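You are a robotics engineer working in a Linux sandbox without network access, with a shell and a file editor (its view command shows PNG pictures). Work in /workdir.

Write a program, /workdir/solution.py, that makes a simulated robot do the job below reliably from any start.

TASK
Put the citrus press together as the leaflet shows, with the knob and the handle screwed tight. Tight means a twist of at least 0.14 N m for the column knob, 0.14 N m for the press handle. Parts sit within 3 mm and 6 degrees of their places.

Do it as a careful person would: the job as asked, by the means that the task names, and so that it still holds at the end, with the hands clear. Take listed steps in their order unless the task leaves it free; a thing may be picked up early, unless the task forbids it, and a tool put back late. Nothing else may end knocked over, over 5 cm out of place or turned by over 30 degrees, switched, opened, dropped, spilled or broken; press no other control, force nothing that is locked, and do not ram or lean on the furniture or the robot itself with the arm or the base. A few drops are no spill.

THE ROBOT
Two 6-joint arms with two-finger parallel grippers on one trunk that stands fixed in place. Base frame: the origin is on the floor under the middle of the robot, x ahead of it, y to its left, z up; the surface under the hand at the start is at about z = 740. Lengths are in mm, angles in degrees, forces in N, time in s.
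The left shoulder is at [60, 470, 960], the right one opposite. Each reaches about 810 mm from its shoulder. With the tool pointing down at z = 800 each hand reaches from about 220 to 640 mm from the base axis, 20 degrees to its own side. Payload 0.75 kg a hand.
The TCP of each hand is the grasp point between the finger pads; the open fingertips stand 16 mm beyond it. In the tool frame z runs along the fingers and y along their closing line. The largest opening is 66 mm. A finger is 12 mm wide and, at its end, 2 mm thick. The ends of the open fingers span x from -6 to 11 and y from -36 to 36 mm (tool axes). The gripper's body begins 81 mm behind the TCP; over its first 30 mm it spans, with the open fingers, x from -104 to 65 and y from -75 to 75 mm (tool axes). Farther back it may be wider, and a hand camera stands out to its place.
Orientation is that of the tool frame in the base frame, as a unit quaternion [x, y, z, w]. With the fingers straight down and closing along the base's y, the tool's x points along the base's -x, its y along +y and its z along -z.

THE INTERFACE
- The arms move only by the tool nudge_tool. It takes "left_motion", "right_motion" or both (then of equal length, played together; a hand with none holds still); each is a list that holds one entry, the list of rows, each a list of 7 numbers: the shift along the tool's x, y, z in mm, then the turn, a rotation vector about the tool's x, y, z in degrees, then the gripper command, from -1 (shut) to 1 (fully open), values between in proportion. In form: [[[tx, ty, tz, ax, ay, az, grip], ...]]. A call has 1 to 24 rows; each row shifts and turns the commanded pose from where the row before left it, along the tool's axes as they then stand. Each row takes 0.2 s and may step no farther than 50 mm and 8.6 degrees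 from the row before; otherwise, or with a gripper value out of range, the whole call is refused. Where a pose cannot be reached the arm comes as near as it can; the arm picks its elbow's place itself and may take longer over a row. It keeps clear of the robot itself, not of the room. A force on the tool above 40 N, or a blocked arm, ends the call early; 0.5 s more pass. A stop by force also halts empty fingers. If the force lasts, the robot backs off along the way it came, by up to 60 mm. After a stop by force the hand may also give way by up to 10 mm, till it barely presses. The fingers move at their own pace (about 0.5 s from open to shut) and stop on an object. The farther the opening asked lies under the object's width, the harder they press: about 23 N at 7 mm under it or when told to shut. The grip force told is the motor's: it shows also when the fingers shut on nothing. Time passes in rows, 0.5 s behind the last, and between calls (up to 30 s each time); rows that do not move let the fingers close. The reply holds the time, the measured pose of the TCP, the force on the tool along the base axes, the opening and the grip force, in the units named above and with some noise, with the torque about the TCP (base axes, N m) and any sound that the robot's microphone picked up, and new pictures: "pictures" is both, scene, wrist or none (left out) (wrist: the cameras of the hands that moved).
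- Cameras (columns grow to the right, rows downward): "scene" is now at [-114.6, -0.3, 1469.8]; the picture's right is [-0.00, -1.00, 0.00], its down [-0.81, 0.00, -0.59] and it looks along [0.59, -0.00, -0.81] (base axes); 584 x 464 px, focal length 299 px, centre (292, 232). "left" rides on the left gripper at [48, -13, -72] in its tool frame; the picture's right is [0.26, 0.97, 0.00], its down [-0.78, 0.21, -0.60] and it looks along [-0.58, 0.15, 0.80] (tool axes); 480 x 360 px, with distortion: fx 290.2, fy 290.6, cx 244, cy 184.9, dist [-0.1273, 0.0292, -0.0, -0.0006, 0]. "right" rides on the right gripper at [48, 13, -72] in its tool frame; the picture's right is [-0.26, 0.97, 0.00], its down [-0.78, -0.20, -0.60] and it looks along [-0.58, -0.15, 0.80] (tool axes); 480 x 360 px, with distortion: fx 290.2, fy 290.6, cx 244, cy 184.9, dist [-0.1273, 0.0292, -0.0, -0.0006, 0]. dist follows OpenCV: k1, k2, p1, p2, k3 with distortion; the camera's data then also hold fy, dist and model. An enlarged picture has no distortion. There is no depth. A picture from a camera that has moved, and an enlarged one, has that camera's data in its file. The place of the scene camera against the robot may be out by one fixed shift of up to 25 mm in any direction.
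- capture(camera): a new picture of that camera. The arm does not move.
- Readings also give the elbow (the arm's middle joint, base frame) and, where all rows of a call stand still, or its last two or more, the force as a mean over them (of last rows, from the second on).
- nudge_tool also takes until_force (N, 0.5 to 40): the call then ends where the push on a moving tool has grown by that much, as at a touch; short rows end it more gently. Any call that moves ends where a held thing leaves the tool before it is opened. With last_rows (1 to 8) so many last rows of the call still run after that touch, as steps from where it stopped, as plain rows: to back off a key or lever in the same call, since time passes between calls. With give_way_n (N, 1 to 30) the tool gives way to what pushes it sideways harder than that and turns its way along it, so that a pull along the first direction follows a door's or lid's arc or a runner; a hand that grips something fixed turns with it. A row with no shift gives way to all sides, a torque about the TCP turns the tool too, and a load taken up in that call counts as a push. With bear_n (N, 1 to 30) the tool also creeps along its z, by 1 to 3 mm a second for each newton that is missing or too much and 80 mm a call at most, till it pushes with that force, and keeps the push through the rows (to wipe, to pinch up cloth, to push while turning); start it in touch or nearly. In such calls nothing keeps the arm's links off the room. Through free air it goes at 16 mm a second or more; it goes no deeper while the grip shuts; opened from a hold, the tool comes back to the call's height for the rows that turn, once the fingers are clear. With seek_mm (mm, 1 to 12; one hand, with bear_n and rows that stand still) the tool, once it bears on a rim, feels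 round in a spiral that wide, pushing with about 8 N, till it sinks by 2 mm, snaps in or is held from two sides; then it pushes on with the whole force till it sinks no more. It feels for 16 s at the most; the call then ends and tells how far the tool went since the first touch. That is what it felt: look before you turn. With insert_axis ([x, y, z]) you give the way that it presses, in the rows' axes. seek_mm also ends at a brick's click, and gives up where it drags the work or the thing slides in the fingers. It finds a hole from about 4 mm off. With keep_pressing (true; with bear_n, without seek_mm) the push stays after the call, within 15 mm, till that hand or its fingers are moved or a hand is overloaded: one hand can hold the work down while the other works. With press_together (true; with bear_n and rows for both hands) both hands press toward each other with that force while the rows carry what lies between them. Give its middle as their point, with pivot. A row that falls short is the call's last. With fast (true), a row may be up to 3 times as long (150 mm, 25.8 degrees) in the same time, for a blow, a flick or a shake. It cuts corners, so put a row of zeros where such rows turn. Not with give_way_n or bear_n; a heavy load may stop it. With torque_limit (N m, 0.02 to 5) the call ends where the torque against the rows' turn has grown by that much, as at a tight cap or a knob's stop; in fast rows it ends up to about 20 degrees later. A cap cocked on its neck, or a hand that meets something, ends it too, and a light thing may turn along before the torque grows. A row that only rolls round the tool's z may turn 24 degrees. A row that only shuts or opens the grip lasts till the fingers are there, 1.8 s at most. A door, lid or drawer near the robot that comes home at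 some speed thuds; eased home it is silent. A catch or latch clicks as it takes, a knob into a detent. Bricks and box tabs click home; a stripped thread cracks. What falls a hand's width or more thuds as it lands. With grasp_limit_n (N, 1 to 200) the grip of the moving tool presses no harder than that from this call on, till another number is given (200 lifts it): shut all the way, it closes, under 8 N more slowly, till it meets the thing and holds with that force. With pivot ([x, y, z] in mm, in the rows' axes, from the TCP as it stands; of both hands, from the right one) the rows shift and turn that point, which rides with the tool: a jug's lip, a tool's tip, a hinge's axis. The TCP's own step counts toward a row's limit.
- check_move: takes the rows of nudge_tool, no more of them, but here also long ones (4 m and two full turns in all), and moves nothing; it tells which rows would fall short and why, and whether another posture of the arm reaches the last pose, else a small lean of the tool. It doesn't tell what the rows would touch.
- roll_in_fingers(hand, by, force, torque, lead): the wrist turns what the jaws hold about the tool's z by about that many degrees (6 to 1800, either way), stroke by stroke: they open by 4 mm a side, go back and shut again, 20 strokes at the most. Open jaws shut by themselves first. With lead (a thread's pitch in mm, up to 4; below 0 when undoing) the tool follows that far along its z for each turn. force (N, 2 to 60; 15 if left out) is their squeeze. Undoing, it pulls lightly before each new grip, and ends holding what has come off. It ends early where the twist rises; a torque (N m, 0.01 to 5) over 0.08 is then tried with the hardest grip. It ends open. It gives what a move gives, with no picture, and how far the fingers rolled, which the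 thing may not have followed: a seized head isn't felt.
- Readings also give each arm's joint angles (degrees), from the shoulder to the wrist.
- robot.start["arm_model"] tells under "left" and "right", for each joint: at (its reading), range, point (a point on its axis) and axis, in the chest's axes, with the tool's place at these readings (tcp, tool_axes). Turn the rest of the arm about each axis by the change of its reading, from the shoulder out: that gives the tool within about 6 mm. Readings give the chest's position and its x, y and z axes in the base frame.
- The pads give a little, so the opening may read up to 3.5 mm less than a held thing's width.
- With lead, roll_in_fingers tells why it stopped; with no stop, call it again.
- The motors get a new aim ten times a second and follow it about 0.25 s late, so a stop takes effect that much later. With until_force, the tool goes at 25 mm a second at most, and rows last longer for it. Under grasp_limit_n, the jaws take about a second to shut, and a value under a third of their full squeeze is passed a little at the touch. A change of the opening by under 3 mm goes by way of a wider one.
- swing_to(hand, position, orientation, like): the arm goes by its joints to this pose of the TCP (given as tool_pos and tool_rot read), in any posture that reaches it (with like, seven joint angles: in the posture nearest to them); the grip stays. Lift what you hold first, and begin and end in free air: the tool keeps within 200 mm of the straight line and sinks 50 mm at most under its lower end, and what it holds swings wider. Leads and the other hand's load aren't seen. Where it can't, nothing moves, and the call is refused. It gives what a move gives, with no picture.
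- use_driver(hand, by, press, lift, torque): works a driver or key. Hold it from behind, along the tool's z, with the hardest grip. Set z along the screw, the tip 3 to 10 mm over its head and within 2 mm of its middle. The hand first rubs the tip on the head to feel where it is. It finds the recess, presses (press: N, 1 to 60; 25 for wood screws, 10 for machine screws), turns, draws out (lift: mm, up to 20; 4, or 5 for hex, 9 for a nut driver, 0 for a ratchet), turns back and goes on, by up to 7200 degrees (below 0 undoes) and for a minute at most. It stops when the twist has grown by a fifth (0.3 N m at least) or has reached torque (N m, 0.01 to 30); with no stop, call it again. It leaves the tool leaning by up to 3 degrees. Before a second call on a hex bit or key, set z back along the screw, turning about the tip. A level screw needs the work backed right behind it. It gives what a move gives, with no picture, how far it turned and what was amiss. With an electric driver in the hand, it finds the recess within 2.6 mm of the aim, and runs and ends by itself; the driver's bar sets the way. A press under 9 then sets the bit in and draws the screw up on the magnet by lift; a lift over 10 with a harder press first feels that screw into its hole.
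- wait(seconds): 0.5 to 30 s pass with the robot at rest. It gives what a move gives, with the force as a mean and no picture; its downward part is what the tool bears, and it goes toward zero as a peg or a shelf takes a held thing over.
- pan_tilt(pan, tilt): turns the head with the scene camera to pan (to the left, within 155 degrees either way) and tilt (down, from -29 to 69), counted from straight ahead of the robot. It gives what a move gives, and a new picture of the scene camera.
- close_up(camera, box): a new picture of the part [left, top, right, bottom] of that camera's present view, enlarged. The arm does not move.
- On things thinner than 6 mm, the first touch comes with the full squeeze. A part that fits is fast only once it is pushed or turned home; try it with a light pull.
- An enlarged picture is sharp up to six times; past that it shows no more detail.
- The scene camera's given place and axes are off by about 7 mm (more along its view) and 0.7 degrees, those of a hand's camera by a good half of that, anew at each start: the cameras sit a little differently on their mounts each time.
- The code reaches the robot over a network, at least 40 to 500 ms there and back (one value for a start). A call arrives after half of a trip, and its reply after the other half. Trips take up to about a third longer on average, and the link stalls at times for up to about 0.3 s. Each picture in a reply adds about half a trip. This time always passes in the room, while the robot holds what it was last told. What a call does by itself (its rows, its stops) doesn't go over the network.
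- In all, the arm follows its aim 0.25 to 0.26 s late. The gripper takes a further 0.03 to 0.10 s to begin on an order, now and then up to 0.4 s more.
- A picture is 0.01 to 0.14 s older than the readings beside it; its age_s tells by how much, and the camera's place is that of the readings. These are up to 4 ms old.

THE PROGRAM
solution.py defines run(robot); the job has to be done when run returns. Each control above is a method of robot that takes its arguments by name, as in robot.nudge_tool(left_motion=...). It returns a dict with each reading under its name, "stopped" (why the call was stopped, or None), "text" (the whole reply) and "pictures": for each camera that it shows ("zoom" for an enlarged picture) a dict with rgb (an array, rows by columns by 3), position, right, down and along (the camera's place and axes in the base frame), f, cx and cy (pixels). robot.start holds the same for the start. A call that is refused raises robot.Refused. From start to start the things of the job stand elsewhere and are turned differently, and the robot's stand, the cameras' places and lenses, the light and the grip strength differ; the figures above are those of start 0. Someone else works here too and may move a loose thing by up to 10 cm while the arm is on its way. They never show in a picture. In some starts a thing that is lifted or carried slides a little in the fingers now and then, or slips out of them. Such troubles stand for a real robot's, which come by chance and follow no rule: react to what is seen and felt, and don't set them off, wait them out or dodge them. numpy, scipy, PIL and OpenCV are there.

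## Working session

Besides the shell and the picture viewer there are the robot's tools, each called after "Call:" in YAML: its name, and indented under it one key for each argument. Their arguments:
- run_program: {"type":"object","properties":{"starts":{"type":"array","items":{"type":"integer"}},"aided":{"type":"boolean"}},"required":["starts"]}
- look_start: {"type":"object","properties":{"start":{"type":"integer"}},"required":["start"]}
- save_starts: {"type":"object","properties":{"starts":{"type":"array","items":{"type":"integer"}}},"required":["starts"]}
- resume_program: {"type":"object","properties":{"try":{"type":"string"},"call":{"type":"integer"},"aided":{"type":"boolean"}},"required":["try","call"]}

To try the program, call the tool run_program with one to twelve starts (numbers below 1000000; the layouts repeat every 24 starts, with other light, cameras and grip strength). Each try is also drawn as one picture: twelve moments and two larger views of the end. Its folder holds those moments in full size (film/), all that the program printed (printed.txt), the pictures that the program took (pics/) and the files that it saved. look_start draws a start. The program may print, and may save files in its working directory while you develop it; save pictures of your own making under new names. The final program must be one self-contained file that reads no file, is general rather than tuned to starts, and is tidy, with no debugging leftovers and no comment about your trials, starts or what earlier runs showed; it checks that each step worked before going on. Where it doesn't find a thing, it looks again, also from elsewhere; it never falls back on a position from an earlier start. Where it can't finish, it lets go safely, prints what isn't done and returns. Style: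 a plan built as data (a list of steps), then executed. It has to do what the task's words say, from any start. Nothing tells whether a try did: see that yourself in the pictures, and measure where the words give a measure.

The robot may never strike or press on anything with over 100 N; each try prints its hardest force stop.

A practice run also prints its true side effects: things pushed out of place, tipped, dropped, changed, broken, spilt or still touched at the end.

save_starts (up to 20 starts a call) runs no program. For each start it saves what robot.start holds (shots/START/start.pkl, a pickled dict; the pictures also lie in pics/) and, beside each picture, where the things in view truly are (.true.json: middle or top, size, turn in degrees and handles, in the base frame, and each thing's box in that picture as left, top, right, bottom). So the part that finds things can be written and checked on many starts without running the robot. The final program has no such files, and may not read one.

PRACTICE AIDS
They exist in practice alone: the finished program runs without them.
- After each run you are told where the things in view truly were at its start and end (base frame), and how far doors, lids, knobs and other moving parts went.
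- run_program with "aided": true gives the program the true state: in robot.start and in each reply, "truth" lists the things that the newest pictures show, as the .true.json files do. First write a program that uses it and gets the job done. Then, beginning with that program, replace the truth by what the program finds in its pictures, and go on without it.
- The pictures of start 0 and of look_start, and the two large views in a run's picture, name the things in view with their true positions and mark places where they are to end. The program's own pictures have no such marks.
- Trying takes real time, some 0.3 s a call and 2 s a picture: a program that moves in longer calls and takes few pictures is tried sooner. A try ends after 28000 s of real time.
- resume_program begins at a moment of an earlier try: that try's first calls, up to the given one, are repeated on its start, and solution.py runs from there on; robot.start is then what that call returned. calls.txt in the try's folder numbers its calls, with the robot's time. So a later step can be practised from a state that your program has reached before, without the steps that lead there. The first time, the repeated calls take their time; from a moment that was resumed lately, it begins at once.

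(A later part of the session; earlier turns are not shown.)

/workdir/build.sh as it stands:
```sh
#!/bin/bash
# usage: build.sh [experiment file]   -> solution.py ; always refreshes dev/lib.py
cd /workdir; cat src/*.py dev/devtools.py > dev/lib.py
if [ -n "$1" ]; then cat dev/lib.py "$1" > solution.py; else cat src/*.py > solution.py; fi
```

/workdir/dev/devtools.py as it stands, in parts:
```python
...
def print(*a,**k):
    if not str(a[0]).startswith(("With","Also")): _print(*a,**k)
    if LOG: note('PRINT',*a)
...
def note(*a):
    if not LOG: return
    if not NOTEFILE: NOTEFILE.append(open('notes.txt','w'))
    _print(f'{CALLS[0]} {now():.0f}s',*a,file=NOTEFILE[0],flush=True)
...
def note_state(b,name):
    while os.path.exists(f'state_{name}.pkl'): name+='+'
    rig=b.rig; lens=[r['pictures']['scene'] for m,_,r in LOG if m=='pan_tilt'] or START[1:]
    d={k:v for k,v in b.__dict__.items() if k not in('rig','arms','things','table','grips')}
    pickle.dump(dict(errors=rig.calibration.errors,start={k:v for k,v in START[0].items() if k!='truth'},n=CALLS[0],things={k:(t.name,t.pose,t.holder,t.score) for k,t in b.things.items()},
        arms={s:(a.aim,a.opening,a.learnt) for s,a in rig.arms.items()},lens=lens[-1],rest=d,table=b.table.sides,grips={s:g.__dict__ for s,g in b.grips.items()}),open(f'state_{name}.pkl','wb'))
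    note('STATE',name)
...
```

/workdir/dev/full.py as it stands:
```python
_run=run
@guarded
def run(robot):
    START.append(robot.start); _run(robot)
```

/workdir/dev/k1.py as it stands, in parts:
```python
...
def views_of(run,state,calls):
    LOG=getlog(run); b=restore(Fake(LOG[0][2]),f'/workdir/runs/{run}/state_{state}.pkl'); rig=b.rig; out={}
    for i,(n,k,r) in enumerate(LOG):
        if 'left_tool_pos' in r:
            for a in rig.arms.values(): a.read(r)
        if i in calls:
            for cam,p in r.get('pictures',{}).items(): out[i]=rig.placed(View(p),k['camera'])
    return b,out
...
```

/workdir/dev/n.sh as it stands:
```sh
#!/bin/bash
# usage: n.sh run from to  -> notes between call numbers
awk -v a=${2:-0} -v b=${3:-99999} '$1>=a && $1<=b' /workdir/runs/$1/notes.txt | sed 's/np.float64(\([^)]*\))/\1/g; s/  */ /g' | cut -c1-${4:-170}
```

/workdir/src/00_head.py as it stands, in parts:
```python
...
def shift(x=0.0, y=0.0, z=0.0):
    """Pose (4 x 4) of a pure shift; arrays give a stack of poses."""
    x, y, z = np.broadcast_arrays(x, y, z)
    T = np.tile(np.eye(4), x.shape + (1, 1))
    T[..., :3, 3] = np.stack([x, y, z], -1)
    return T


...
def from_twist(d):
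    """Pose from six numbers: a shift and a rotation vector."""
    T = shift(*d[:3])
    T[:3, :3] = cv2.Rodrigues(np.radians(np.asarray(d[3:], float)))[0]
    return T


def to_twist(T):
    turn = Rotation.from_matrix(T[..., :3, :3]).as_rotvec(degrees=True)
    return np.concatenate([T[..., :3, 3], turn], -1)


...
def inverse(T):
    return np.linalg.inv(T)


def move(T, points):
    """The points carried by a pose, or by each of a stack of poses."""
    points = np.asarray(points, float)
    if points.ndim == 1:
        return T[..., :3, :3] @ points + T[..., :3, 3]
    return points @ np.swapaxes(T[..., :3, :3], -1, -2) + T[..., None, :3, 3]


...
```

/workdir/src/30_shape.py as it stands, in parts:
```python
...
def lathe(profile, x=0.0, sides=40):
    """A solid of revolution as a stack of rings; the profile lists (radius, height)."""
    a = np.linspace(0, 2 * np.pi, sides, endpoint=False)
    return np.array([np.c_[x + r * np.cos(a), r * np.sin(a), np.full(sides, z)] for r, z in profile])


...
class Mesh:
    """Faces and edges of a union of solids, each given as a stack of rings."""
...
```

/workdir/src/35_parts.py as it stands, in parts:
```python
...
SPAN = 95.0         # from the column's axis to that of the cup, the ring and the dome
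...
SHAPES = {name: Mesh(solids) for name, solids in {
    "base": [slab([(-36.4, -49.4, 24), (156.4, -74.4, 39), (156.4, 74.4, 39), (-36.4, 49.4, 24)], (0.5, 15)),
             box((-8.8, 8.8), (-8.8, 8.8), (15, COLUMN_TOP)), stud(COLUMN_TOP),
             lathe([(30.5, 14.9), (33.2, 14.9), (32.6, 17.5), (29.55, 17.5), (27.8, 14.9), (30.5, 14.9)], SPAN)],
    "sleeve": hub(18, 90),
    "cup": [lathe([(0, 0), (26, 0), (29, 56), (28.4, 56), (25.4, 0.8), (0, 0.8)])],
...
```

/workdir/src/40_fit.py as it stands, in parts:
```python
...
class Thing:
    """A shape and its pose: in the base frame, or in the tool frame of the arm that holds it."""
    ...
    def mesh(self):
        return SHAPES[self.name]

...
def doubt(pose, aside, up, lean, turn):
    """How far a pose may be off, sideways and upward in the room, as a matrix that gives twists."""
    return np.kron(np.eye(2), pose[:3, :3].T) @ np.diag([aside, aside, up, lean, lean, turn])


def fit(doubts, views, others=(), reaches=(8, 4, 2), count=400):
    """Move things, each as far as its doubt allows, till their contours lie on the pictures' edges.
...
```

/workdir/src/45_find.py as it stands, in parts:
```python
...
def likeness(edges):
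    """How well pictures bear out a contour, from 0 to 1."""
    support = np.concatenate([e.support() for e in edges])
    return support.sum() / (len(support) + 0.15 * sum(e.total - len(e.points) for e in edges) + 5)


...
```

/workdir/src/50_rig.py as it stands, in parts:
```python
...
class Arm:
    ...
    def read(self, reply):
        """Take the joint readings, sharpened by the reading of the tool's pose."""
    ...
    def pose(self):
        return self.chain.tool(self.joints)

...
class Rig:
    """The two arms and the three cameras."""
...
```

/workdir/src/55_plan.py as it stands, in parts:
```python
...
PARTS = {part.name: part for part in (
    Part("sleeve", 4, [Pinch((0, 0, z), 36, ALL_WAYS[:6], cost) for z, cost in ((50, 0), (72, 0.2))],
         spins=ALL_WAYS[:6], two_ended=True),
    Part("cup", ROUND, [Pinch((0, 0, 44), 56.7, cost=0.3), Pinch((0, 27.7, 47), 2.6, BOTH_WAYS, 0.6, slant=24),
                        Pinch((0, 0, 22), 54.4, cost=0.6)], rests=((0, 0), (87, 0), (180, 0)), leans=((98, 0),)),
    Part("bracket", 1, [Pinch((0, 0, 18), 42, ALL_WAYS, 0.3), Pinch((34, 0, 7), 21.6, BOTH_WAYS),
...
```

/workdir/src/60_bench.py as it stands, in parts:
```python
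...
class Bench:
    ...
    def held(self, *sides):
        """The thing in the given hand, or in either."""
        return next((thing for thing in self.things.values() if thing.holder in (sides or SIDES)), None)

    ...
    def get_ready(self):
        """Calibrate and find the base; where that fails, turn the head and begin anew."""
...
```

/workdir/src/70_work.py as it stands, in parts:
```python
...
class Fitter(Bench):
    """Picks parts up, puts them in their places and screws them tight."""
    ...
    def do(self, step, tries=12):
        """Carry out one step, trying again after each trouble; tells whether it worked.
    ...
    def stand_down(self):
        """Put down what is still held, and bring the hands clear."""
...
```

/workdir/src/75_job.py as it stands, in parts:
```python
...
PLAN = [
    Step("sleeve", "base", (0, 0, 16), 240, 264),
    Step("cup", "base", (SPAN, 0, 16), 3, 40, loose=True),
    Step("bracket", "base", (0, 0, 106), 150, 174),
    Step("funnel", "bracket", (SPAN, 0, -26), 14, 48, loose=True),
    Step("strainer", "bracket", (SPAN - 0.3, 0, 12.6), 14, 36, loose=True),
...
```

```bash
cd /workdir; cat > dev/stress2.py <<'E'
class Drop(Rec):
    """opens the fingers for a moment as a carried part comes near the press"""
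    def __init__(s,robot):
        super().__init__(robot); s.rng=np.random.default_rng(int(abs(robot.start['left_tool_pos'][0])*1000)+SEED); s.fate={}; s.fitter=None
    def __getattr__(s,name):
        f=super().__getattr__(name)
        if name!='nudge_tool': return f
        def g(**k):
            if time.time()-T0>4200: raise RuntimeError('time is up')
            side='left' if 'left_motion' in k else 'right'; rows=k[side+'_motion'][0]; b=s.fitter; thing=b and b.held(side)
            if not thing or rows[0][6]>-1: return f(**k)
            stack=[x.name for x in traceback.extract_stack()]
            if thing.name not in s.fate: s.fate[thing.name]=s.rng.uniform(45,110) if s.rng.random()<CHANCES[thing.name] else None
            R=s.fate[thing.name]
            if R is None or 'mount' not in stack: return f(**k)
            T=b.arms[side].pose; axis=move(b.things['base'].pose,[SPAN,0,0]); n=None
            for i,row in enumerate(rows):
                T=T@from_twist(row[:6]); p=move(T@thing.pose,thing.mesh.middle)
                if np.hypot(*(p-axis)[:2])<R: n=i+1; break
            if n is None: return f(**k)
            s.fate[thing.name]=None
            r=f(**{side+'_motion':[rows[:n]]}); gap=r[side+'_finger_gap']
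            f(**{side+'_motion':[[[0]*6+[min(1,2*(gap+9)/66-1)]]*3]}); r=dict(f(**{side+'_motion':[[[0]*6+[-1]]]}))
            note('INJECT',thing.name,stack[-5:-1],n,len(rows),move(inverse(b.things['base'].pose),p),r[side+'_finger_gap']); r['stopped']='injected drop'; return r
        return g
SEED=0
CHANCES=dict(sleeve=0,cup=0,bracket=.7,funnel=.25,strainer=.3,spring=.45,head=.5,knob=.3,handle=.25)
def run(robot):
    rec=Drop(robot); START.append(robot.start); fitter=rec.fitter=Fitter(Rig(rec)); Fitter.screw=lambda self,step: None
    try:
        fitter.get_ready(); note_state(fitter,'start')
        for step in PLAN:
            if step.part=='handle': fitter.mounted['knob']=fitter.mounted['knob']@shift(z=7)
            if not fitter.do(step): break
        fitter.stand_down()
    except RuntimeError as e: print('Giving up:',e); note_state(fitter,'failed')
    except Exception: note(traceback.format_exc()); print(traceback.format_exc()[-200:])
    print('Not done:',[step.part for step in PLAN if step.part not in fitter.done])
    note(f'END cpu {time.process_time():.0f} real {time.time()-T0:.0f}')
E
sed -i "s/if k not in('rig','arms','things','table','grips')}/if k not in('rig','arms','things','table','grips','exposed')}/; s/if not str(a\[0\]).startswith((\"With\",\"Also\"))/if not str(a[0]).startswith((\"With\",\"Also\"))/" dev/devtools.py; ./build.sh dev/stress2.py; cat > dev/k6.py <<'E'
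from k1 import *
new=SHAPES['knob']; old=Mesh([lathe([(0,0),(11.8,0),(11.8,14),(15,14),(16,15.4),(16,26.6),(14.8,28.4),(0,28.4)])])
for nm,m in (('old',old),('new',new)):
    SHAPES['knob']=m; PARTS['knob'].__dict__.pop('grips',None); print(nm,len(PARTS['knob'].grips),sum(g.cost<.3 for g in PARTS['knob'].grips))
for s in (7,14,17,18,23,0,1,3,5,8,9,11):
    run=f'031_start{s}'; L=open(f'/workdir/runs/{run}/notes.txt').read().split('\n'); S=[l for l in L if 'sight knob' in l]; out=[]
    b,V=views_of(run,'knob_tight',[c for l in (S[2],S[-1]) for c in range(int(l.split()[0])-2,int(l.split()[0])+1)])
    l=S[-1]; c=int(l.split()[0]); v=[V[i] for i in range(c-2,c+1) if i in V]
    for m in (old,new):
        SHAPES['knob']=m; k=Thing('knob',b.things['knob'].pose); head=Thing('head',b.things['head'].pose)
        e=fit({k:doubt(k.pose,3,3,3,5),head:doubt(head.pose,2,1,.3,1.5)},v,[],(16,8,4,2))
        out+=[to_twist(inverse(head.pose@shift(-.6,0,46.2))@k.pose)[:5].round(1),round(likeness(e[k]),2)]
    print(s,*out)
E
cd dev; python3 k6.py; cat dry.py
```

```text
old 215 62
new 220 62
7 [ 0.3 -0.4  0.3  1.  -1. ] 0.44 [ 0.1 -0.3 -0.1  1.  -1. ] 0.46
14 [ 0.3  0.2  0.5  1.3 -0.3] 0.34 [ 0.2  0.2  0.1  1.5 -0. ] 0.41
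17 [ 0.  -0.8  0.   0.4 -0.6] 0.39 [ 0.  -0.4 -0.2  1.3 -0.9] 0.49
18 [-0.1 -0.4 -0.1 -1.5 -1.1] 0.42 [-0.1 -0.1 -0.2 -1.4 -1.4] 0.46
23 [ 0.1  0.2  0.1  0.9 -1.1] 0.48 [ 0.1  0.6 -0.2  1.  -1.1] 0.59
0 [ 0.2 -0.   0.5  0.3 -0.3] 0.38 [ 0.1 -0.2 -0.1  0.9 -0.2] 0.46
1 [ 0.2 -0.6  0.4  1.7 -0.7] 0.44 [ 0.1  0.2 -0.2  2.  -0.8] 0.55
3 [ 0.2 -0.2  0.4  1.  -1.1] 0.41 [ 0.3 -0.  -0.1  0.8 -0.8] 0.49
5 [ 0.4  0.3  0.5  1.1 -0.7] 0.35 [ 0.4  0.  -0.   1.1 -0.6] 0.42
8 [ 0.1 -0.3  0.4  1.  -0.5] 0.35 [ 0.  -0.1  0.1  1.5 -0.2] 0.38
9 [ 0.3 -0.1  0.2 -0.7 -0.6] 0.41 [ 0.5  0.1 -0.3 -0.5 -0.9] 0.54
11 [ 0.7  0.4  0.5  0.1 -1.1] 0.4 [ 0.5  0.2  0.1  0.3 -0.9] 0.41
"""run the present solution.py against a log till the calls part ways"""
import sys,importlib.util,os
spec=importlib.util.spec_from_file_location('sol','/workdir/solution.py'); S=importlib.util.module_from_spec(spec); sys.modules['sol']=S; spec.loader.exec_module(S)
from load import getlog
L=getlog(sys.argv[1]); N=int(sys.argv[2])
class Stop(BaseException): pass
class R:
    class Refused(Exception): pass
    start=L[0][2]; i=0
    def __getattr__(s,name):
        def f(**k):
            if s.i>=N or s.i+1>=len(L) or L[s.i+1][0]!=name: print('parted at',s.i,name); raise Stop
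            s.i+=1; return L[s.i][2]
        return f
os.system('rm -rf /workdir/tmp/rep'); os.makedirs('/workdir/tmp/rep'); os.chdir('/workdir/tmp/rep')
try: S.run(R())
except Stop: pass
```

```bash
cd /workdir; ./build.sh dev/full.py; cd dev; time python3 dry.py 033_start63 300; tail -12 ../tmp/rep/notes.txt | cut -c1-150; cd ..; ./build.sh dev/stress2.py; cd dev; time python3 dry.py 033_start63 140; tail -3 ../tmp/rep/notes.txt | cut -c1-150
```

```text
parted at 300 nudge_tool
273 524s at grip [ 0.86 -0.53  0.03  0.18  0.13 -0.33]
274 526s gap 40.9 42
275 528s slide [-1.45  0.47 -4.56]
276 530s slide [ 0.08  0.03 -2.4 ]
280 532s refit bracket [58] like 43/67
280 532s in hand [-0.28 -0.18  0.05  0.06  0.07  0.02]
280 532s bring [ 55.3   48.16  67.58 -61.2   60.56 101.59] [ 55.24  38.85  50.53 -52.09  75.23  77.84]
287 548s refit bracket [55] like 37/58
287 548s in hand [-0.18 -0.17 -0.01 -0.2  -0.32 -0.01]
294 556s sight bracket [  1.08   0.24 170.5   -0.61   0.25   0.05] moved [-0.12  0.25 -0.25  0.15] [ 0.91  0.44 -0.01  0.16] like 61/60/29 51/71/18
299 560s sight bracket [ -0.15  -0.49 157.26  -0.33  -0.09  -0.06] moved [-0.04 -0.   -0.09  0.15] [ 0.02 -0.07 -0.43  0.1 ] like 61/60/24 52/68/11
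300 563s aim [ 0.27  0.04 -1.08]
parted at 140 swing_to
131 288s bring [ 53.56  50.16  82.04 -87.52  44.67 121.04] [ 53.47  28.07  67.23 -57.25  56.52  75.05]
138 304s refit sleeve [60] like 68/10
138 304s in hand [-0.18 -0.11  0.14 -1.08 -2.18 -0.14]
real	1m1.841s
user	1m5.328s
sys	0m0.851s

real	0m41.468s
user	0m44.506s
sys	0m0.646s
```

Call:
run_program:
  starts: [36,39,43,44,46,30,31,33,37,41,45,29]
  aided: true

```text
start 36: the program ran to its end; ended at 1944 s after 950 calls; force stops 0; side effects: none; picture: runs/034_start36/film.png
truly, at the start (base frame, mm): press base middle [440.0, 68.0, 874.0], turned -92.0 degrees; juice cup middle [321.0, -67.0, 768.0], turned -67.0 degrees; spacer sleeve middle [525.0, 322.0, 785.0], turned 72.0 degrees; ring bracket middle [415.0, 317.0, 754.0], turned -3.0 degrees; juice funnel middle [352.0, -310.0, 766.0], turned -2.0 degrees; strainer cone middle [493.0, -82.0, 761.0], turned 96.0 degrees; coil spring middle [562.0, 235.0, 777.0], turned -70.0 degrees; press head middle [542.0, 509.0, 768.0], turned -131.0 degrees; column knob middle [476.0, -341.0, 754.0], turned -165.0 degrees; press handle middle [402.0, -97.0, 789.0], turned 33.0 degrees; drying ring middle [353.0, -180.0, 760.0], turned 90.0 degrees; peg board middle [498.0, -245.0, 751.0], turned -90.0 degrees; leaflet middle [657.0, -102.0, 873.0], turned -90.0 degrees
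truly, at the end (base frame, mm): press base middle [441.0, 68.0, 874.0], turned -92.0 degrees; juice cup middle [405.0, 69.0, 784.0], turned -19.0 degrees; ring bracket middle [440.0, 68.0, 859.0], turned -92.0 degrees; juice funnel middle [406.0, 68.0, 844.0], turned -111.0 degrees; strainer cone middle [405.0, 68.0, 878.0], turned 36.0 degrees; coil spring middle [501.0, 66.0, 912.0], turned -45.0 degrees; press head middle [444.0, 68.0, 976.0], turned -92.0 degrees; column knob middle [501.0, 66.0, 1018.0], turned 134.0 degrees; press handle middle [415.0, 69.0, 1047.0], turned -29.0 degrees; yellow bitters bottle middle [273.0, -810.0, 807.0], turned 6.0 degrees; green bitters bottle middle [363.0, -810.0, 807.0], turned -6.0 degrees
Not done: []

start 39: the program ran to its end; ended at 1936 s after 956 calls; force stops 0; side effects: none; picture: runs/034_start39/film.png
truly, at the start (base frame, mm): press base middle [461.0, 78.0, 874.0], turned -90.0 degrees; juice cup middle [327.0, -68.0, 768.0], turned 101.0 degrees; spacer sleeve middle [491.0, 204.0, 785.0], turned 92.0 degrees; ring bracket middle [584.0, 283.0, 754.0], turned -174.0 degrees; juice funnel middle [370.0, -184.0, 770.0], turned 99.0 degrees; strainer cone middle [476.0, -60.0, 761.0], turned 91.0 degrees; coil spring middle [299.0, 91.0, 777.0], turned -74.0 degrees; press head middle [393.0, 499.0, 768.0], turned -170.0 degrees; column knob middle [405.0, -287.0, 754.0], turned -73.0 degrees; press handle middle [496.0, -227.0, 801.0], turned 176.0 degrees; drying ring middle [370.0, -184.0, 760.0], turned 99.0 degrees; peg board middle [485.0, -272.0, 751.0], turned -88.0 degrees; leaflet middle [663.0, -244.0, 873.0], turned -85.0 degrees
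truly, at the end (base frame, mm): press base middle [468.0, 101.0, 874.0], turned -74.0 degrees; juice cup middle [433.0, 91.0, 784.0], turned 155.0 degrees; spacer sleeve middle [526.0, 118.0, 801.0], turned 106.0 degrees; ring bracket middle [339.0, 314.0, 748.0], turned 0.0 degrees; juice funnel middle [370.0, -184.0, 770.0], turned 99.0 degrees; strainer cone middle [397.0, -72.0, 761.0], turned 92.0 degrees; coil spring middle [299.0, 91.0, 777.0], turned -74.0 degrees; press head middle [393.0, 499.0, 768.0], turned -170.0 degrees; column knob middle [405.0, -287.0, 754.0], turned -73.0 degrees; press handle middle [496.0, -227.0, 801.0], turned 176.0 degrees; yellow bitters bottle middle [273.0, -810.0, 807.0], turned 6.0 degrees; green bitters bottle middle [363.0, -810.0, 807.0], turned -6.0 degrees
Giving up: same trouble 4 times
Not done: ['bracket', 'funnel', 'strainer', 'spring', 'head', 'knob', 'handle']

start 43: the program ran to its end; ended at 2223 s after 1303 calls; force stops 0; side effects: none; picture: runs/034_start43/film.png
truly, at the start (base frame, mm): press base middle [405.0, 48.0, 874.0], turned -78.0 degrees; juice cup middle [311.0, -107.0, 768.0], turned 169.0 degrees; spacer sleeve middle [559.0, 212.0, 785.0], turned -28.0 degrees; ring bracket middle [328.0, 277.0, 754.0], turned -85.0 degrees; juice funnel middle [315.0, -212.0, 770.0], turned 82.0 degrees; strainer cone middle [443.0, -141.0, 761.0], turned 99.0 degrees; coil spring middle [458.0, 255.0, 777.0], turned 176.0 degrees; press head middle [425.0, 465.0, 768.0], turned 91.0 degrees; column knob middle [452.0, -385.0, 754.0], turned -18.0 degrees; press handle middle [353.0, -358.0, 789.0], turned -120.0 degrees; drying ring middle [315.0, -212.0, 760.0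], turned 82.0 degrees; peg board middle [448.0, -295.0, 751.0], turned -90.0 degrees; leaflet middle [627.0, -240.0, 873.0], turned -90.0 degrees
truly, at the end (base frame, mm): press base middle [405.0, 48.0, 874.0], turned -78.0 degrees; juice cup middle [370.0, 40.0, 784.0], turned 66.0 degrees; ring bracket middle [405.0, 48.0, 859.0], turned -79.0 degrees; juice funnel middle [372.0, 40.0, 845.0], turned -63.0 degrees; strainer cone middle [372.0, 41.0, 878.0], turned -19.0 degrees; coil spring middle [464.0, 60.0, 912.0], turned -114.0 degrees; press head middle [409.0, 49.0, 977.0], turned -78.0 degrees; column knob middle [464.0, 60.0, 1018.0], turned -63.0 degrees; press handle middle [380.0, 43.0, 1047.0], turned 153.0 degrees; yellow bitters bottle middle [223.0, -860.0, 807.0], turned 6.0 degrees; blue glass cloth middle [208.0, 814.0, 755.0]; green bitters bottle middle [313.0, -860.0, 807.0], turned -6.0 degrees
Not done: []

start 44: the program ran to its end; ended at 1381 s after 763 calls; force stops 0; side effects: none; picture: runs/034_start44/film.png
truly, at the start (base frame, mm): press base middle [411.0, 34.0, 874.0], turned -95.0 degrees; juice cup middle [343.0, -335.0, 768.0], turned -74.0 degrees; spacer sleeve middle [577.0, 142.0, 785.0], turned 47.0 degrees; ring bracket middle [615.0, 368.0, 754.0], turned -163.0 degrees; juice funnel middle [356.0, -129.0, 766.0], turned -111.0 degrees; strainer cone middle [510.0, -148.0, 761.0], turned 92.0 degrees; coil spring middle [460.0, 224.0, 777.0], turned -154.0 degrees; press head middle [378.0, 461.0, 768.0], turned 162.0 degrees; column knob middle [470.0, -276.0, 766.0], turned 131.0 degrees; press handle middle [495.0, -392.0, 789.0], turned -41.0 degrees; drying ring middle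 [353.0, -230.0, 760.0], turned 90.0 degrees; peg board middle [502.0, -292.0, 751.0], turned -93.0 degrees; leaflet middle [676.0, -257.0, 873.0], turned -90.0 degrees
truly, at the end (base frame, mm): press base middle [411.0, 34.0, 874.0], turned -95.0 degrees; juice cup middle [376.0, 36.0, 784.0], turned 125.0 degrees; ring bracket middle [411.0, 34.0, 859.0], turned -95.0 degrees; juice funnel middle [377.0, 37.0, 845.0], turned 0.0 degrees; strainer cone middle [377.0, 37.0, 878.0], turned -172.0 degrees; coil spring middle [471.0, 28.0, 912.0], turned -138.0 degrees; press head middle [415.0, 34.0, 976.0], turned -95.0 degrees; column knob middle [471.0, 29.0, 1018.0], turned -102.0 degrees; press handle middle [386.0, 37.0, 1047.0], turned 108.0 degrees; yellow bitters bottle middle [273.0, -860.0, 807.0], turned 6.0 degrees; blue glass cloth middle [258.0, 814.0, 755.0]; green bitters bottle middle [363.0, -860.0, 807.0], turned -6.0 degrees
Not done: []

start 46: the program ran to its end; ended at 635 s after 334 calls; force stops 0; side effects: none; picture: runs/034_start46/film.png
truly, at the start (base frame, mm): press base middle [483.0, 29.0, 874.0], turned -81.0 degrees; juice cup middle [455.0, 262.0, 768.0], turned 48.0 degrees; spacer sleeve middle [565.0, 167.0, 785.0], turned -150.0 degrees; ring bracket middle [694.0, 189.0, 754.0], turned 90.0 degrees; juice funnel middle [406.0, -134.0, 770.0], turned 100.0 degrees; strainer cone middle [397.0, -294.0, 761.0], turned -73.0 degrees; coil spring middle [427.0, 178.0, 777.0], turned -12.0 degrees; press head middle [558.0, 399.0, 768.0], turned -108.0 degrees; column knob middle [579.0, -147.0, 766.0], turned 98.0 degrees; press handle middle [584.0, -236.0, 789.0], turned -177.0 degrees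; drying ring middle [406.0, -134.0, 760.0], turned 100.0 degrees; peg board middle [546.0, -160.0, 751.0], turned -102.0 degrees
truly, at the end (base frame, mm): press base middle [483.0, 29.0, 874.0], turned -81.0 degrees; juice cup middle [450.0, 23.0, 784.0], turned -126.0 degrees; spacer sleeve middle [543.0, 38.0, 801.0], turned -81.0 degrees; ring bracket middle [694.0, 189.0, 754.0], turned 90.0 degrees; juice funnel middle [406.0, -134.0, 770.0], turned 100.0 degrees; strainer cone middle [397.0, -294.0, 761.0], turned -73.0 degrees; coil spring middle [427.0, 178.0, 777.0], turned -12.0 degrees; press head middle [558.0, 399.0, 768.0], turned -108.0 degrees; column knob middle [579.0, -147.0, 766.0], turned 98.0 degrees; press handle middle [584.0, -236.0, 789.0], turned -177.0 degrees; yellow bitters bottle middle [323.0, -810.0, 807.0], turned 6.0 degrees; green bitters bottle middle [413.0, -810.0, 807.0], turned -6.0 degrees
Giving up: same trouble 4 times
Not done: ['bracket', 'funnel', 'strainer', 'spring', 'head', 'knob', 'handle']

start 30: the program ran to its end; ended at 2576 s after 1087 calls; force stops 0; side effects: cp cone on the floor; picture: runs/034_start30/film.png
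truly, at the start (base frame, mm): press base middle [501.0, -15.0, 874.0], turned -91.0 degrees; juice cup middle [323.0, -100.0, 768.0], turned 27.0 degrees; spacer sleeve middle [354.0, 47.0, 785.0], turned -73.0 degrees; ring bracket middle [599.0, 189.0, 754.0], turned 119.0 degrees; juice funnel middle [386.0, -217.0, 770.0], turned 78.0 degrees; strainer cone middle [546.0, -156.0, 761.0], turned 13.0 degrees; coil spring middle [532.0, 339.0, 777.0], turned -68.0 degrees; press head middle [398.0, 233.0, 768.0], turned 179.0 degrees; column knob middle [581.0, -352.0, 766.0], turned 18.0 degrees; press handle middle [490.0, -264.0, 789.0], turned 180.0 degrees; drying ring middle [386.0, -217.0, 760.0], turned 78.0 degrees; peg board middle [548.0, -295.0, 751.0], turned -90.0 degrees
truly, at the end (base frame, mm): press base middle [501.0, -15.0, 874.0], turned -91.0 degrees; juice cup middle [465.0, -16.0, 784.0], turned -79.0 degrees; spacer sleeve middle [561.0, -16.0, 801.0], turned 180.0 degrees; ring bracket middle [500.0, -15.0, 859.0], turned -91.0 degrees; juice funnel middle [466.0, -15.0, 844.0], turned -119.0 degrees; coil spring middle [532.0, 339.0, 777.0], turned -68.0 degrees; press head middle [398.0, 233.0, 768.0], turned 179.0 degrees; column knob middle [581.0, -352.0, 766.0], turned 18.0 degrees; press handle middle [490.0, -264.0, 789.0], turned 180.0 degrees; red napkin middle [527.0, 819.0, 758.0]; yellow bitters bottle middle [323.0, -860.0, 807.0], turned 7.0 degrees
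Giving up: same trouble 4 times
Not done: ['strainer', 'spring', 'head', 'knob', 'handle']

start 31: the program ran to its end; ended at 2027 s after 1025 calls; force stops 0; side effects: none; picture: runs/034_start31/film.png
truly, at the start (base frame, mm): press base middle [435.0, 66.0, 874.0], turned -93.0 degrees; juice cup middle [352.0, -84.0, 768.0], turned -161.0 degrees; spacer sleeve middle [427.0, -47.0, 785.0], turned 102.0 degrees; ring bracket middle [411.0, 270.0, 754.0], turned -7.0 degrees; juice funnel middle [350.0, -196.0, 770.0], turned 95.0 degrees; strainer cone middle [359.0, -331.0, 761.0], turned 3.0 degrees; coil spring middle [532.0, 233.0, 777.0], turned -177.0 degrees; press head middle [475.0, 482.0, 768.0], turned 169.0 degrees; column knob middle [498.0, -86.0, 754.0], turned -172.0 degrees; press handle middle [548.0, -303.0, 789.0], turned 146.0 degrees; drying ring middle [350.0, -196.0, 760.0], turned 95.0 degrees; peg board middle [513.0, -264.0, 751.0], turned -106.0 degrees; leaflet middle [685.0, -212.0, 873.0], turned -90.0 degrees
truly, at the end (base frame, mm): press base middle [435.0, 66.0, 874.0], turned -93.0 degrees; juice cup middle [401.0, 67.0, 784.0], turned -59.0 degrees; ring bracket middle [435.0, 66.0, 859.0], turned -93.0 degrees; juice funnel middle [401.0, 67.0, 845.0], turned -13.0 degrees; strainer cone middle [401.0, 67.0, 878.0], turned -102.0 degrees; coil spring middle [495.0, 62.0, 912.0], turned -139.0 degrees; press head middle [439.0, 66.0, 976.0], turned -93.0 degrees; column knob middle [496.0, 63.0, 1018.0], turned -116.0 degrees; press handle middle [410.0, 67.0, 1047.0], turned 143.0 degrees; yellow bitters bottle middle [273.0, -810.0, 807.0], turned 6.0 degrees; green bitters bottle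 middle [363.0, -810.0, 807.0], turned -6.0 degrees
Not done: []

start 33: the program ran to its end; ended at 2997 s after 1369 calls; force stops 0; side effects: cp knob on the floor; picture: runs/034_start33/film.png
truly, at the start (base frame, mm): press base middle [451.0, 120.0, 874.0], turned -90.0 degrees; juice cup middle [298.0, 41.0, 768.0], turned -66.0 degrees; spacer sleeve middle [564.0, 240.0, 785.0], turned 105.0 degrees; ring bracket middle [379.0, 298.0, 754.0], turned 116.0 degrees; juice funnel middle [388.0, -159.0, 770.0], turned 77.0 degrees; strainer cone middle [466.0, -31.0, 761.0], turned 78.0 degrees; coil spring middle [599.0, 307.0, 777.0], turned -36.0 degrees; press head middle [431.0, 479.0, 768.0], turned -63.0 degrees; column knob middle [528.0, -316.0, 754.0], turned 129.0 degrees; press handle middle [546.0, -164.0, 789.0], turned -170.0 degrees; drying ring middle [388.0, -159.0, 760.0], turned 77.0 degrees; peg board middle [498.0, -175.0, 751.0], turned -89.0 degrees; leaflet middle [681.0, -149.0, 873.0], turned -89.0 degrees
truly, at the end (base frame, mm): press base middle [450.0, 120.0, 874.0], turned -90.0 degrees; juice cup middle [417.0, 120.0, 784.0], turned 101.0 degrees; spacer sleeve middle [511.0, 120.0, 801.0], turned -90.0 degrees; ring bracket middle [450.0, 120.0, 859.0], turned -90.0 degrees; juice funnel middle [416.0, 120.0, 845.0], turned -159.0 degrees; strainer cone middle [416.0, 120.0, 878.0], turned 119.0 degrees; coil spring middle [511.0, 120.0, 912.0], turned -108.0 degrees; press head middle [454.0, 120.0, 977.0], turned -90.0 degrees; press handle middle [546.0, -164.0, 789.0], turned -170.0 degrees; yellow bitters bottle middle [273.0, -760.0, 807.0], turned 6.0 degrees; green bitters bottle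 middle [363.0, -760.0, 807.0], turned -6.0 degrees; red bitters bottle middle [273.0, -845.0, 807.0], turned -20.0 degrees; purple bitters bottle middle [363.0, -845.0, 807.0], turned 20.0 degrees
Giving up: same trouble 4 times
Not done: ['knob', 'handle']

start 37: the program ran to its end; ended at 1437 s after 880 calls; force stops 0; side effects: none; picture: runs/034_start37/film.png
truly, at the start (base frame, mm): press base middle [431.0, 16.0, 874.0], turned -90.0 degrees; juice cup middle [458.0, 151.0, 768.0], turned 27.0 degrees; spacer sleeve middle [296.0, -104.0, 785.0], turned -178.0 degrees; ring bracket middle [593.0, 298.0, 754.0], turned 177.0 degrees; juice funnel middle [350.0, -378.0, 766.0], turned 90.0 degrees; strainer cone middle [488.0, -125.0, 761.0], turned 89.0 degrees; coil spring middle [593.0, 174.0, 777.0], turned 148.0 degrees; press head middle [395.0, 342.0, 768.0], turned 6.0 degrees; column knob middle [554.0, -214.0, 755.0], turned -87.0 degrees; press handle middle [472.0, -392.0, 789.0], turned 62.0 degrees; drying ring middle [353.0, -230.0, 760.0], turned 90.0 degrees; peg board middle [505.0, -272.0, 751.0], turned -86.0 degrees; leaflet middle [677.0, -240.0, 873.0], turned -90.0 degrees
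truly, at the end (base frame, mm): press base middle [432.0, 17.0, 874.0], turned -91.0 degrees; juice cup middle [398.0, 20.0, 784.0], turned 12.0 degrees; ring bracket middle [431.0, 17.0, 859.0], turned -91.0 degrees; juice funnel middle [397.0, 19.0, 844.0], turned -117.0 degrees; strainer cone middle [396.0, 20.0, 878.0], turned 153.0 degrees; coil spring middle [492.0, 16.0, 912.0], turned 125.0 degrees; press head middle [435.0, 17.0, 977.0], turned -91.0 degrees; column knob middle [492.0, 16.0, 1018.0], turned 2.0 degrees; press handle middle [406.0, 18.0, 1047.0], turned -155.0 degrees; yellow bitters bottle middle [273.0, -860.0, 807.0], turned 7.0 degrees; blue glass cloth middle [257.0, 814.0, 755.0]; green bitters bottle middle [363.0, -860.0, 807.0], turned -6.0 degrees
Not done: []

start 41: the program ran to its end; ended at 2519 s after 1212 calls; force stops 0; side effects: cp head was dropped, not set down; cp spring was dropped, not set down; cp funnel was dropped, not set down; picture: runs/034_start41/film.png
truly, at the start (base frame, mm): press base middle [562.0, 14.0, 874.0], turned -94.0 degrees; juice cup middle [558.0, 137.0, 768.0], turned -92.0 degrees; spacer sleeve middle [490.0, 230.0, 785.0], turned -177.0 degrees; ring bracket middle [669.0, 223.0, 754.0], turned 175.0 degrees; juice funnel middle [425.0, -131.0, 764.0], turned 35.0 degrees; strainer cone middle [561.0, -156.0, 761.0], turned 178.0 degrees; coil spring middle [402.0, 104.0, 777.0], turned -112.0 degrees; press head middle [429.0, 424.0, 768.0], turned 122.0 degrees; column knob middle [552.0, -373.0, 754.0], turned 17.0 degrees; press handle middle [604.0, -393.0, 789.0], turned -20.0 degrees; drying ring middle [453.0, -230.0, 760.0], turned 90.0 degrees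; peg board middle [598.0, -295.0, 751.0], turned -90.0 degrees
truly, at the end (base frame, mm): press base middle [562.0, 14.0, 874.0], turned -94.0 degrees; juice cup middle [527.0, 16.0, 784.0], turned -80.0 degrees; ring bracket middle [561.0, 14.0, 859.0], turned -94.0 degrees; juice funnel middle [528.0, 16.0, 844.0], turned 11.0 degrees; strainer cone middle [527.0, 17.0, 878.0], turned -95.0 degrees; coil spring middle [621.0, 10.0, 912.0], turned 128.0 degrees; press head middle [614.0, 277.0, 763.0], turned 50.0 degrees; column knob middle [552.0, -373.0, 754.0], turned 17.0 degrees; press handle middle [604.0, -393.0, 789.0], turned -20.0 degrees; blue glass cloth middle [358.0, 814.0, 755.0]; yellow bitters bottle middle [373.0, -860.0, 807.0], turned 6.0 degrees
Giving up: same trouble 4 times
Not done: ['head', 'knob', 'handle']

start 45: the program ran to its end; ended at 1465 s after 674 calls; force stops 0; side effects: none; picture: runs/034_start45/film.png
truly, at the start (base frame, mm): press base middle [463.0, 70.0, 874.0], turned -89.0 degrees; juice cup middle [298.0, -20.0, 768.0], turned 176.0 degrees; spacer sleeve middle [403.0, -83.0, 785.0], turned -129.0 degrees; ring bracket middle [464.0, 236.0, 754.0], turned 74.0 degrees; juice funnel middle [378.0, -297.0, 766.0], turned 132.0 degrees; strainer cone middle [511.0, -73.0, 761.0], turned 120.0 degrees; coil spring middle [292.0, 67.0, 777.0], turned 20.0 degrees; press head middle [472.0, 428.0, 768.0], turned 9.0 degrees; column knob middle [531.0, -282.0, 766.0], turned 55.0 degrees; press handle middle [544.0, -360.0, 789.0], turned 25.0 degrees; drying ring middle [353.0, -180.0, 760.0], turned 90.0 degrees; peg board middle [510.0, -224.0, 751.0], turned -92.0 degrees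; leaflet middle [677.0, -190.0, 873.0], turned -90.0 degrees
truly, at the end (base frame, mm): press base middle [463.0, 70.0, 874.0], turned -89.0 degrees; juice cup middle [428.0, 68.0, 784.0], turned -149.0 degrees; spacer sleeve middle [524.0, 72.0, 801.0], turned -89.0 degrees; ring bracket middle [368.0, 256.0, 748.0], turned 90.0 degrees; juice funnel middle [378.0, -297.0, 766.0], turned 132.0 degrees; strainer cone middle [511.0, -73.0, 761.0], turned 120.0 degrees; coil spring middle [292.0, 67.0, 777.0], turned 20.0 degrees; press head middle [472.0, 428.0, 768.0], turned 9.0 degrees; column knob middle [531.0, -282.0, 766.0], turned 55.0 degrees; press handle middle [544.0, -360.0, 789.0], turned 25.0 degrees; yellow bitters bottle middle [273.0, -810.0, 807.0], turned 7.0 degrees; green bitters bottle middle [363.0, -810.0, 807.0], turned -6.0 degrees
Giving up: same trouble 4 times
Not done: ['bracket', 'funnel', 'strainer', 'spring', 'head', 'knob', 'handle']

start 29: the program ran to its end; ended at 2338 s after 972 calls; force stops 0; side effects: cp spring on the floor; picture: runs/034_start29/film.png
truly, at the start (base frame, mm): press base middle [451.0, 120.0, 874.0], turned -90.0 degrees; juice cup middle [659.0, 193.0, 768.0], turned 166.0 degrees; spacer sleeve middle [298.0, 144.0, 785.0], turned 119.0 degrees; ring bracket middle [378.0, 360.0, 754.0], turned -131.0 degrees; juice funnel middle [334.0, -78.0, 770.0], turned 102.0 degrees; strainer cone middle [549.0, 277.0, 761.0], turned -166.0 degrees; coil spring middle [559.0, 438.0, 777.0], turned 108.0 degrees; press head middle [455.0, 535.0, 768.0], turned -81.0 degrees; column knob middle [464.0, -47.0, 754.0], turned -42.0 degrees; press handle middle [335.0, 14.0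, 789.0], turned -76.0 degrees; drying ring middle [334.0, -78.0, 760.0], turned 102.0 degrees; peg board middle [495.0, -142.0, 751.0], turned -99.0 degrees; leaflet middle [654.0, -181.0, 873.0], turned -89.0 degrees
truly, at the end (base frame, mm): press base middle [451.0, 120.0, 874.0], turned -90.0 degrees; juice cup middle [415.0, 120.0, 784.0], turned -156.0 degrees; spacer sleeve middle [511.0, 120.0, 801.0], turned -180.0 degrees; ring bracket middle [450.0, 120.0, 859.0], turned -90.0 degrees; juice funnel middle [417.0, 119.0, 844.0], turned -167.0 degrees; strainer cone middle [416.0, 120.0, 878.0], turned 152.0 degrees; press head middle [455.0, 535.0, 768.0], turned -81.0 degrees; column knob middle [464.0, -47.0, 754.0], turned -42.0 degrees; press handle middle [335.0, 14.0, 789.0], turned -76.0 degrees; yellow bitters bottle middle [273.0, -760.0, 807.0], turned 6.0 degrees; green bitters bottle middle [363.0, -760.0, 807.0], turned -6.0 degrees; red bitters bottle middle [273.0, -845.0, 807.0], turned -20.0 degrees; purple bitters bottle middle [363.0, -845.0, 807.0], turned 20.0 degrees
Giving up: same trouble 4 times
Not done: ['spring', 'head', 'knob', 'handle']
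```

```bash
cd /workdir; for s in 36 39 43 44 46 30 31 33 37 41 45 29; do echo "== $s"; grep "PRINT\|INJECT" runs/034_start$s/notes.txt | grep -v "injected drop\|is not in the hand" | cut -c1-150 | head -24; done
```

```text
== 36
290 636s PRINT With the bracket: the bracket slid in the fingers.
627 1324s INJECT head ['travel', 'play', 'send', 'call'] 17 24 [ 29.4 -77.2 261.2] 0.0
647 1356s PRINT With the head: the head is not at its place.
708 1504s PRINT With the head: the hand has no room to put the head down.
713 1511s PRINT With the head: the hand has no room to put the head down.
950 1944s PRINT Not done: []
== 39
281 536s INJECT bracket ['travel', 'play', 'send', 'call'] 18 21 [ 16.2 -47.1 345. ] 0.0
302 562s PRINT With the bracket: the bracket is not at its place.
533 934s PRINT With the bracket: the bracket does not go on.
563 1001s PRINT With the bracket: the bracket or its place does not look as it should.
684 1270s PRINT With the bracket: the bracket jams.
731 1352s PRINT With the bracket: the bracket jams.
806 1538s PRINT With the bracket: the bracket is not between the fingers.
855 1667s PRINT With the bracket: the bracket is not between the fingers.
906 1803s PRINT With the bracket: the bracket is not between the fingers.
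956 1936s PRINT With the bracket: the bracket is not between the fingers.
956 1936s PRINT Giving up: same trouble 4 times
956 1936s PRINT Not done: ['bracket', 'funnel', 'strainer', 'spring', 'head', 'knob', 'handle']
== 43
211 396s PRINT With the cup: the cup is not where it was.
333 586s INJECT bracket ['travel', 'play', 'send', 'call'] 20 22 [  2.5 -10.3 320. ] 0.0
354 612s PRINT With the bracket: the bracket is not at its place.
589 988s INJECT strainer ['travel', 'play', 'send', 'call'] 13 16 [ 94.1  55.7 178. ] 0.0
610 1018s PRINT With the strainer: the strainer is not at its place.
663 1152s PRINT With the strainer: the strainer is not between the fingers.
719 1288s PRINT With the strainer: the strainer is not between the fingers.
988 1746s INJECT head ['travel', 'play', 'send', 'call'] 21 22 [ 12.7   0.3 323.7] 0.0
1009 1773s PRINT With the head: the head is not at its place.
1303 2223s PRINT Not done: []
== 44
763 1381s PRINT Not done: []
== 46
286 542s PRINT With the bracket: no hand has room to bring the bracket to its place.
302 576s PRINT With the bracket: no hand has room to bring the bracket to its place.
318 605s PRINT With the bracket: no hand has room to bring the bracket to its place.
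334 635s PRINT With the bracket: no hand has room to bring the bracket to its place.
334 635s PRINT Giving up: same trouble 4 times
334 635s PRINT Not done: ['bracket', 'funnel', 'strainer', 'spring', 'head', 'knob', 'handle']
== 30
333 701s INJECT bracket ['travel', 'play', 'send', 'call'] 4 23 [ 52.6 -87.9 253.5] 0.0
353 731s PRINT With the bracket: the bracket is not at its place.
436 991s PRINT With the bracket: the bracket is not between the fingers.
698 1534s INJECT strainer ['travel', 'play', 'send', 'call'] 17 23 [ 51.1  10.9 505. ] 0.0
719 1569s PRINT With the strainer: the strainer is not at its place.
818 1827s PRINT With the strainer: the strainer is nowhere to be seen.
910 2075s PRINT With the strainer: the strainer is nowhere to be seen.
997 2323s PRINT With the strainer: the strainer is nowhere to be seen.
1087 2576s PRINT With the strainer: the strainer is nowhere to be seen.
1087 2576s PRINT Giving up: same trouble 4 times
1087 2576s PRINT Not done: ['strainer', 'spring', 'head', 'knob', 'handle']
== 31
277 596s INJECT bracket ['travel', 'play', 'send', 'call'] 14 23 [ 63.4 -72.7 538.1] 0.3
297 626s PRINT With the bracket: the bracket is not at its place.
351 734s PRINT With the bracket: the left arm stopped: stopped in row 8 (left hand): the held thing left the tool; the commanded pose is now the measu
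841 1666s INJECT handle ['travel', 'play', 'send', 'call'] 11 13 [ 52.7  15.5 386.2] 0.0
862 1697s PRINT With the handle: the handle is not at its place.
932 1858s PRINT With the handle: the right arm stopped: stopped in row 10 (right hand): the held thing left the tool; the commanded pose is now the me
952 1888s PRINT With the handle: the handle is not at its place.
1025 2026s PRINT Not done: []
== 33
386 859s INJECT bracket ['travel', 'play', 'send', 'call'] 8 17 [ 40.1 -53.1 429.4] 0.0
406 903s PRINT With the bracket: the bracket is not at its place.
807 1736s PRINT With the head: the left arm stopped: stopped in row 10 (left hand): the held thing left the tool; the commanded pose is now the measur
829 1769s PRINT With the head: the head is not at its place.
1050 2207s INJECT knob ['travel', 'play', 'send', 'call'] 4 15 [ 93.9  43.9 349.7] 0.2
1070 2238s PRINT With the knob: the knob is not at its place.
1145 2423s PRINT With the knob: the knob is nowhere to be seen.
1220 2613s PRINT With the knob: the knob is nowhere to be seen.
1295 2811s PRINT With the knob: the knob is nowhere to be seen.
1369 2996s PRINT With the knob: the knob is nowhere to be seen.
1369 2996s PRINT Giving up: same trouble 4 times
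1369 2996s PRINT Not done: ['knob', 'handle']
== 37
880 1437s PRINT Not done: []
== 41
428 883s INJECT funnel ['travel', 'play', 'send', 'call'] 20 24 [ 71.4  36.4 278.6] 0.0
449 916s PRINT With the funnel: the funnel is not at its place.
733 1547s INJECT spring ['travel', 'play', 'send', 'call'] 7 11 [106.6  43.5 359.7] 0.0
754 1579s PRINT With the spring: the spring is not at its place.
1040 2200s INJECT head ['travel', 'play', 'send', 'call'] 5 19 [105.6 -47.8 307.1] 0.1
1061 2233s PRINT With the head: the head is not at its place.
1101 2316s PRINT With the head: no hand has room to bring the head to its place.
1138 2382s PRINT With the head: no hand has room to bring the head to its place.
1175 2452s PRINT With the head: no hand has room to bring the head to its place.
1212 2519s PRINT With the head: no hand has room to bring the head to its place.
1212 2519s PRINT Giving up: same trouble 4 times
1212 2519s PRINT Not done: ['head', 'knob', 'handle']
== 45
318 631s PRINT With the bracket: the left arm stopped: stopped in row 8 (left hand): the held thing left the tool; the commanded pose is now the measu
362 708s INJECT bracket ['travel', 'play', 'send', 'call'] 15 15 [129.3 -19.1 243.4] 0.1
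384 741s PRINT With the bracket: the bracket is not at its place.
520 1090s PRINT With the bracket: the bracket is not between the fingers.
572 1217s PRINT With the bracket: the bracket is not between the fingers.
623 1342s PRINT With the bracket: the bracket is not between the fingers.
674 1465s PRINT With the bracket: the bracket is not between the fingers.
674 1465s PRINT Giving up: same trouble 4 times
674 1465s PRINT Not done: ['bracket', 'funnel', 'strainer', 'spring', 'head', 'knob', 'handle']
== 29
295 638s INJECT bracket ['travel', 'play', 'send', 'call'] 5 16 [ 83.9 -49.3 650.7] 0.0
316 671s PRINT With the bracket: the bracket is not at its place.
649 1353s INJECT spring ['travel', 'play', 'send', 'call'] 5 16 [ 16.7 -22.9 612.6] 0.0
670 1385s PRINT With the spring: the spring is not at its place.
745 1635s PRINT With the spring: the spring is nowhere to be seen.
820 1870s PRINT With the spring: the spring is nowhere to be seen.
896 2101s PRINT With the spring: the spring is nowhere to be seen.
972 2338s PRINT With the spring: the spring is nowhere to be seen.
972 2338s PRINT Giving up: same trouble 4 times
972 2338s PRINT Not done: ['spring', 'head', 'knob', 'handle']
```

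```bash
cd /workdir; dev/n.sh 034_start46 235 340 170 | head -60; grep -n "PLAN bracket" runs/033_start70/notes.txt runs/0*_start22/notes.txt runs/0*_start46/notes.txt | cut -c1-150
```

```text
235 456s refit cup [67] like 62/57
235 456s in hand [ 0. -0. -0.5 -0.3 -0.1 -0.6]
243 468s sight cup [ 1.1 0. 36.9 -0.3 -0.1 0. ] moved [0.4 0.3 0.1 0.3] [1.8 1.1 0.1 0.3] like 49/74/44 47/37/25
248 473s sight cup [-0.7 -0.1 10. -0.1 0.1 -0. ] moved [ 0.1 0.3 -0.1 0.2] [ 0.6 0.2 -0.1 0.2] like 46/62/34 45/34/10
249 476s aim [ 0.2 0.3 -3. ]
250 478s entry [0.6 0.2 2.7]
254 479s sight cup [-0.3 0. -0.2 -0.1 0. 0. ] moved [-0. -0.2 0.2 0.4] [ 0. -0.1 -0.1 0.2] like 40/55/38 49/27/5
256 484s centre [ 0.6 -0.1] -0.4
258 488s centre [-0.4 1. ] -0.3
260 492s centre [-0.1 -0.2] -0.1
266 498s sight cup [ 0.7 -0.4 -0.6 -0.2 -0.1 0. ] moved [-0.1 0.1 -0.4 1.1] [ 0.8 -0.2 0.1 0.1] like 54/64 57/29
266 498s STATE cup_on
276 518s base 0.71 [ 1.9 -0.1 0. -0. 0. -0.1]
276 518s survey leaf65 base73 peg 74 dryi60 hand84 brac61 head73 funn83 stra87 spri71 knob66 missing [] cpu 81 real 850
283 532s again bracket 0.73
283 532s refit bracket [63] like 62/60
286 542s PRINT With the bracket: no hand has room to bring the bracket to its place.
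286 542s trace plan < fit_part < do
292 551s base 0.7 [ 0.1 -0. 0. -0. 0. 0. ]
292 551s survey leaf65 base73 peg 74 dryi60 hand84 brac61 head73 funn83 stra87 spri71 knob66 missing [] cpu 90 real 893
299 564s again bracket 0.75
299 564s refit bracket [63] like 61/60
302 576s PRINT With the bracket: no hand has room to bring the bracket to its place.
302 576s trace plan < fit_part < do
308 581s base 0.71 [ 0. 0. 0. -0. 0. -0.]
308 581s survey leaf65 base73 peg 74 dryi60 hand84 brac61 head73 funn83 stra87 spri71 knob66 missing [] cpu 97 real 933
315 594s again bracket 0.73
315 594s refit bracket [62] like 60/60
318 605s PRINT With the bracket: no hand has room to bring the bracket to its place.
318 605s trace plan < fit_part < do
324 610s base 0.71 [ 0. -0. 0. -0. 0. 0.]
324 610s survey leaf65 base73 peg 74 dryi60 hand84 brac61 head73 funn83 stra87 spri71 knob66 missing [] cpu 104 real 974
331 624s again bracket 0.73
331 624s refit bracket [63] like 63/59
334 635s PRINT With the bracket: no hand has room to bring the bracket to its place.
334 635s trace plan < fit_part < do
334 635s PRINT Giving up: same trouble 4 times
334 635s STATE failed
334 635s PRINT Not done: ['bracket', 'funnel', 'strainer', 'spring', 'head', 'knob', 'handle']
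334 635s END cpu 109 real 1004
runs/033_start70/notes.txt:66:279 565s PLAN bracket L48w8 L54w42 8.3 [ 25.   65.8  51.6 -47.3  25.3  61.8]
runs/033_start70/notes.txt:86:329 658s PLAN bracket L48w42 L54w42 4.1 [ 30.8  53.2  78.2 -70.6  38.7 107. ]
runs/033_start70/notes.txt:101:377 747s PLAN bracket L54w42 1.1 [  12.3   44.9  101.1   44.7   75.9 -150.6]grep: runs/0*_start22/notes.txt: No such file or directory
```

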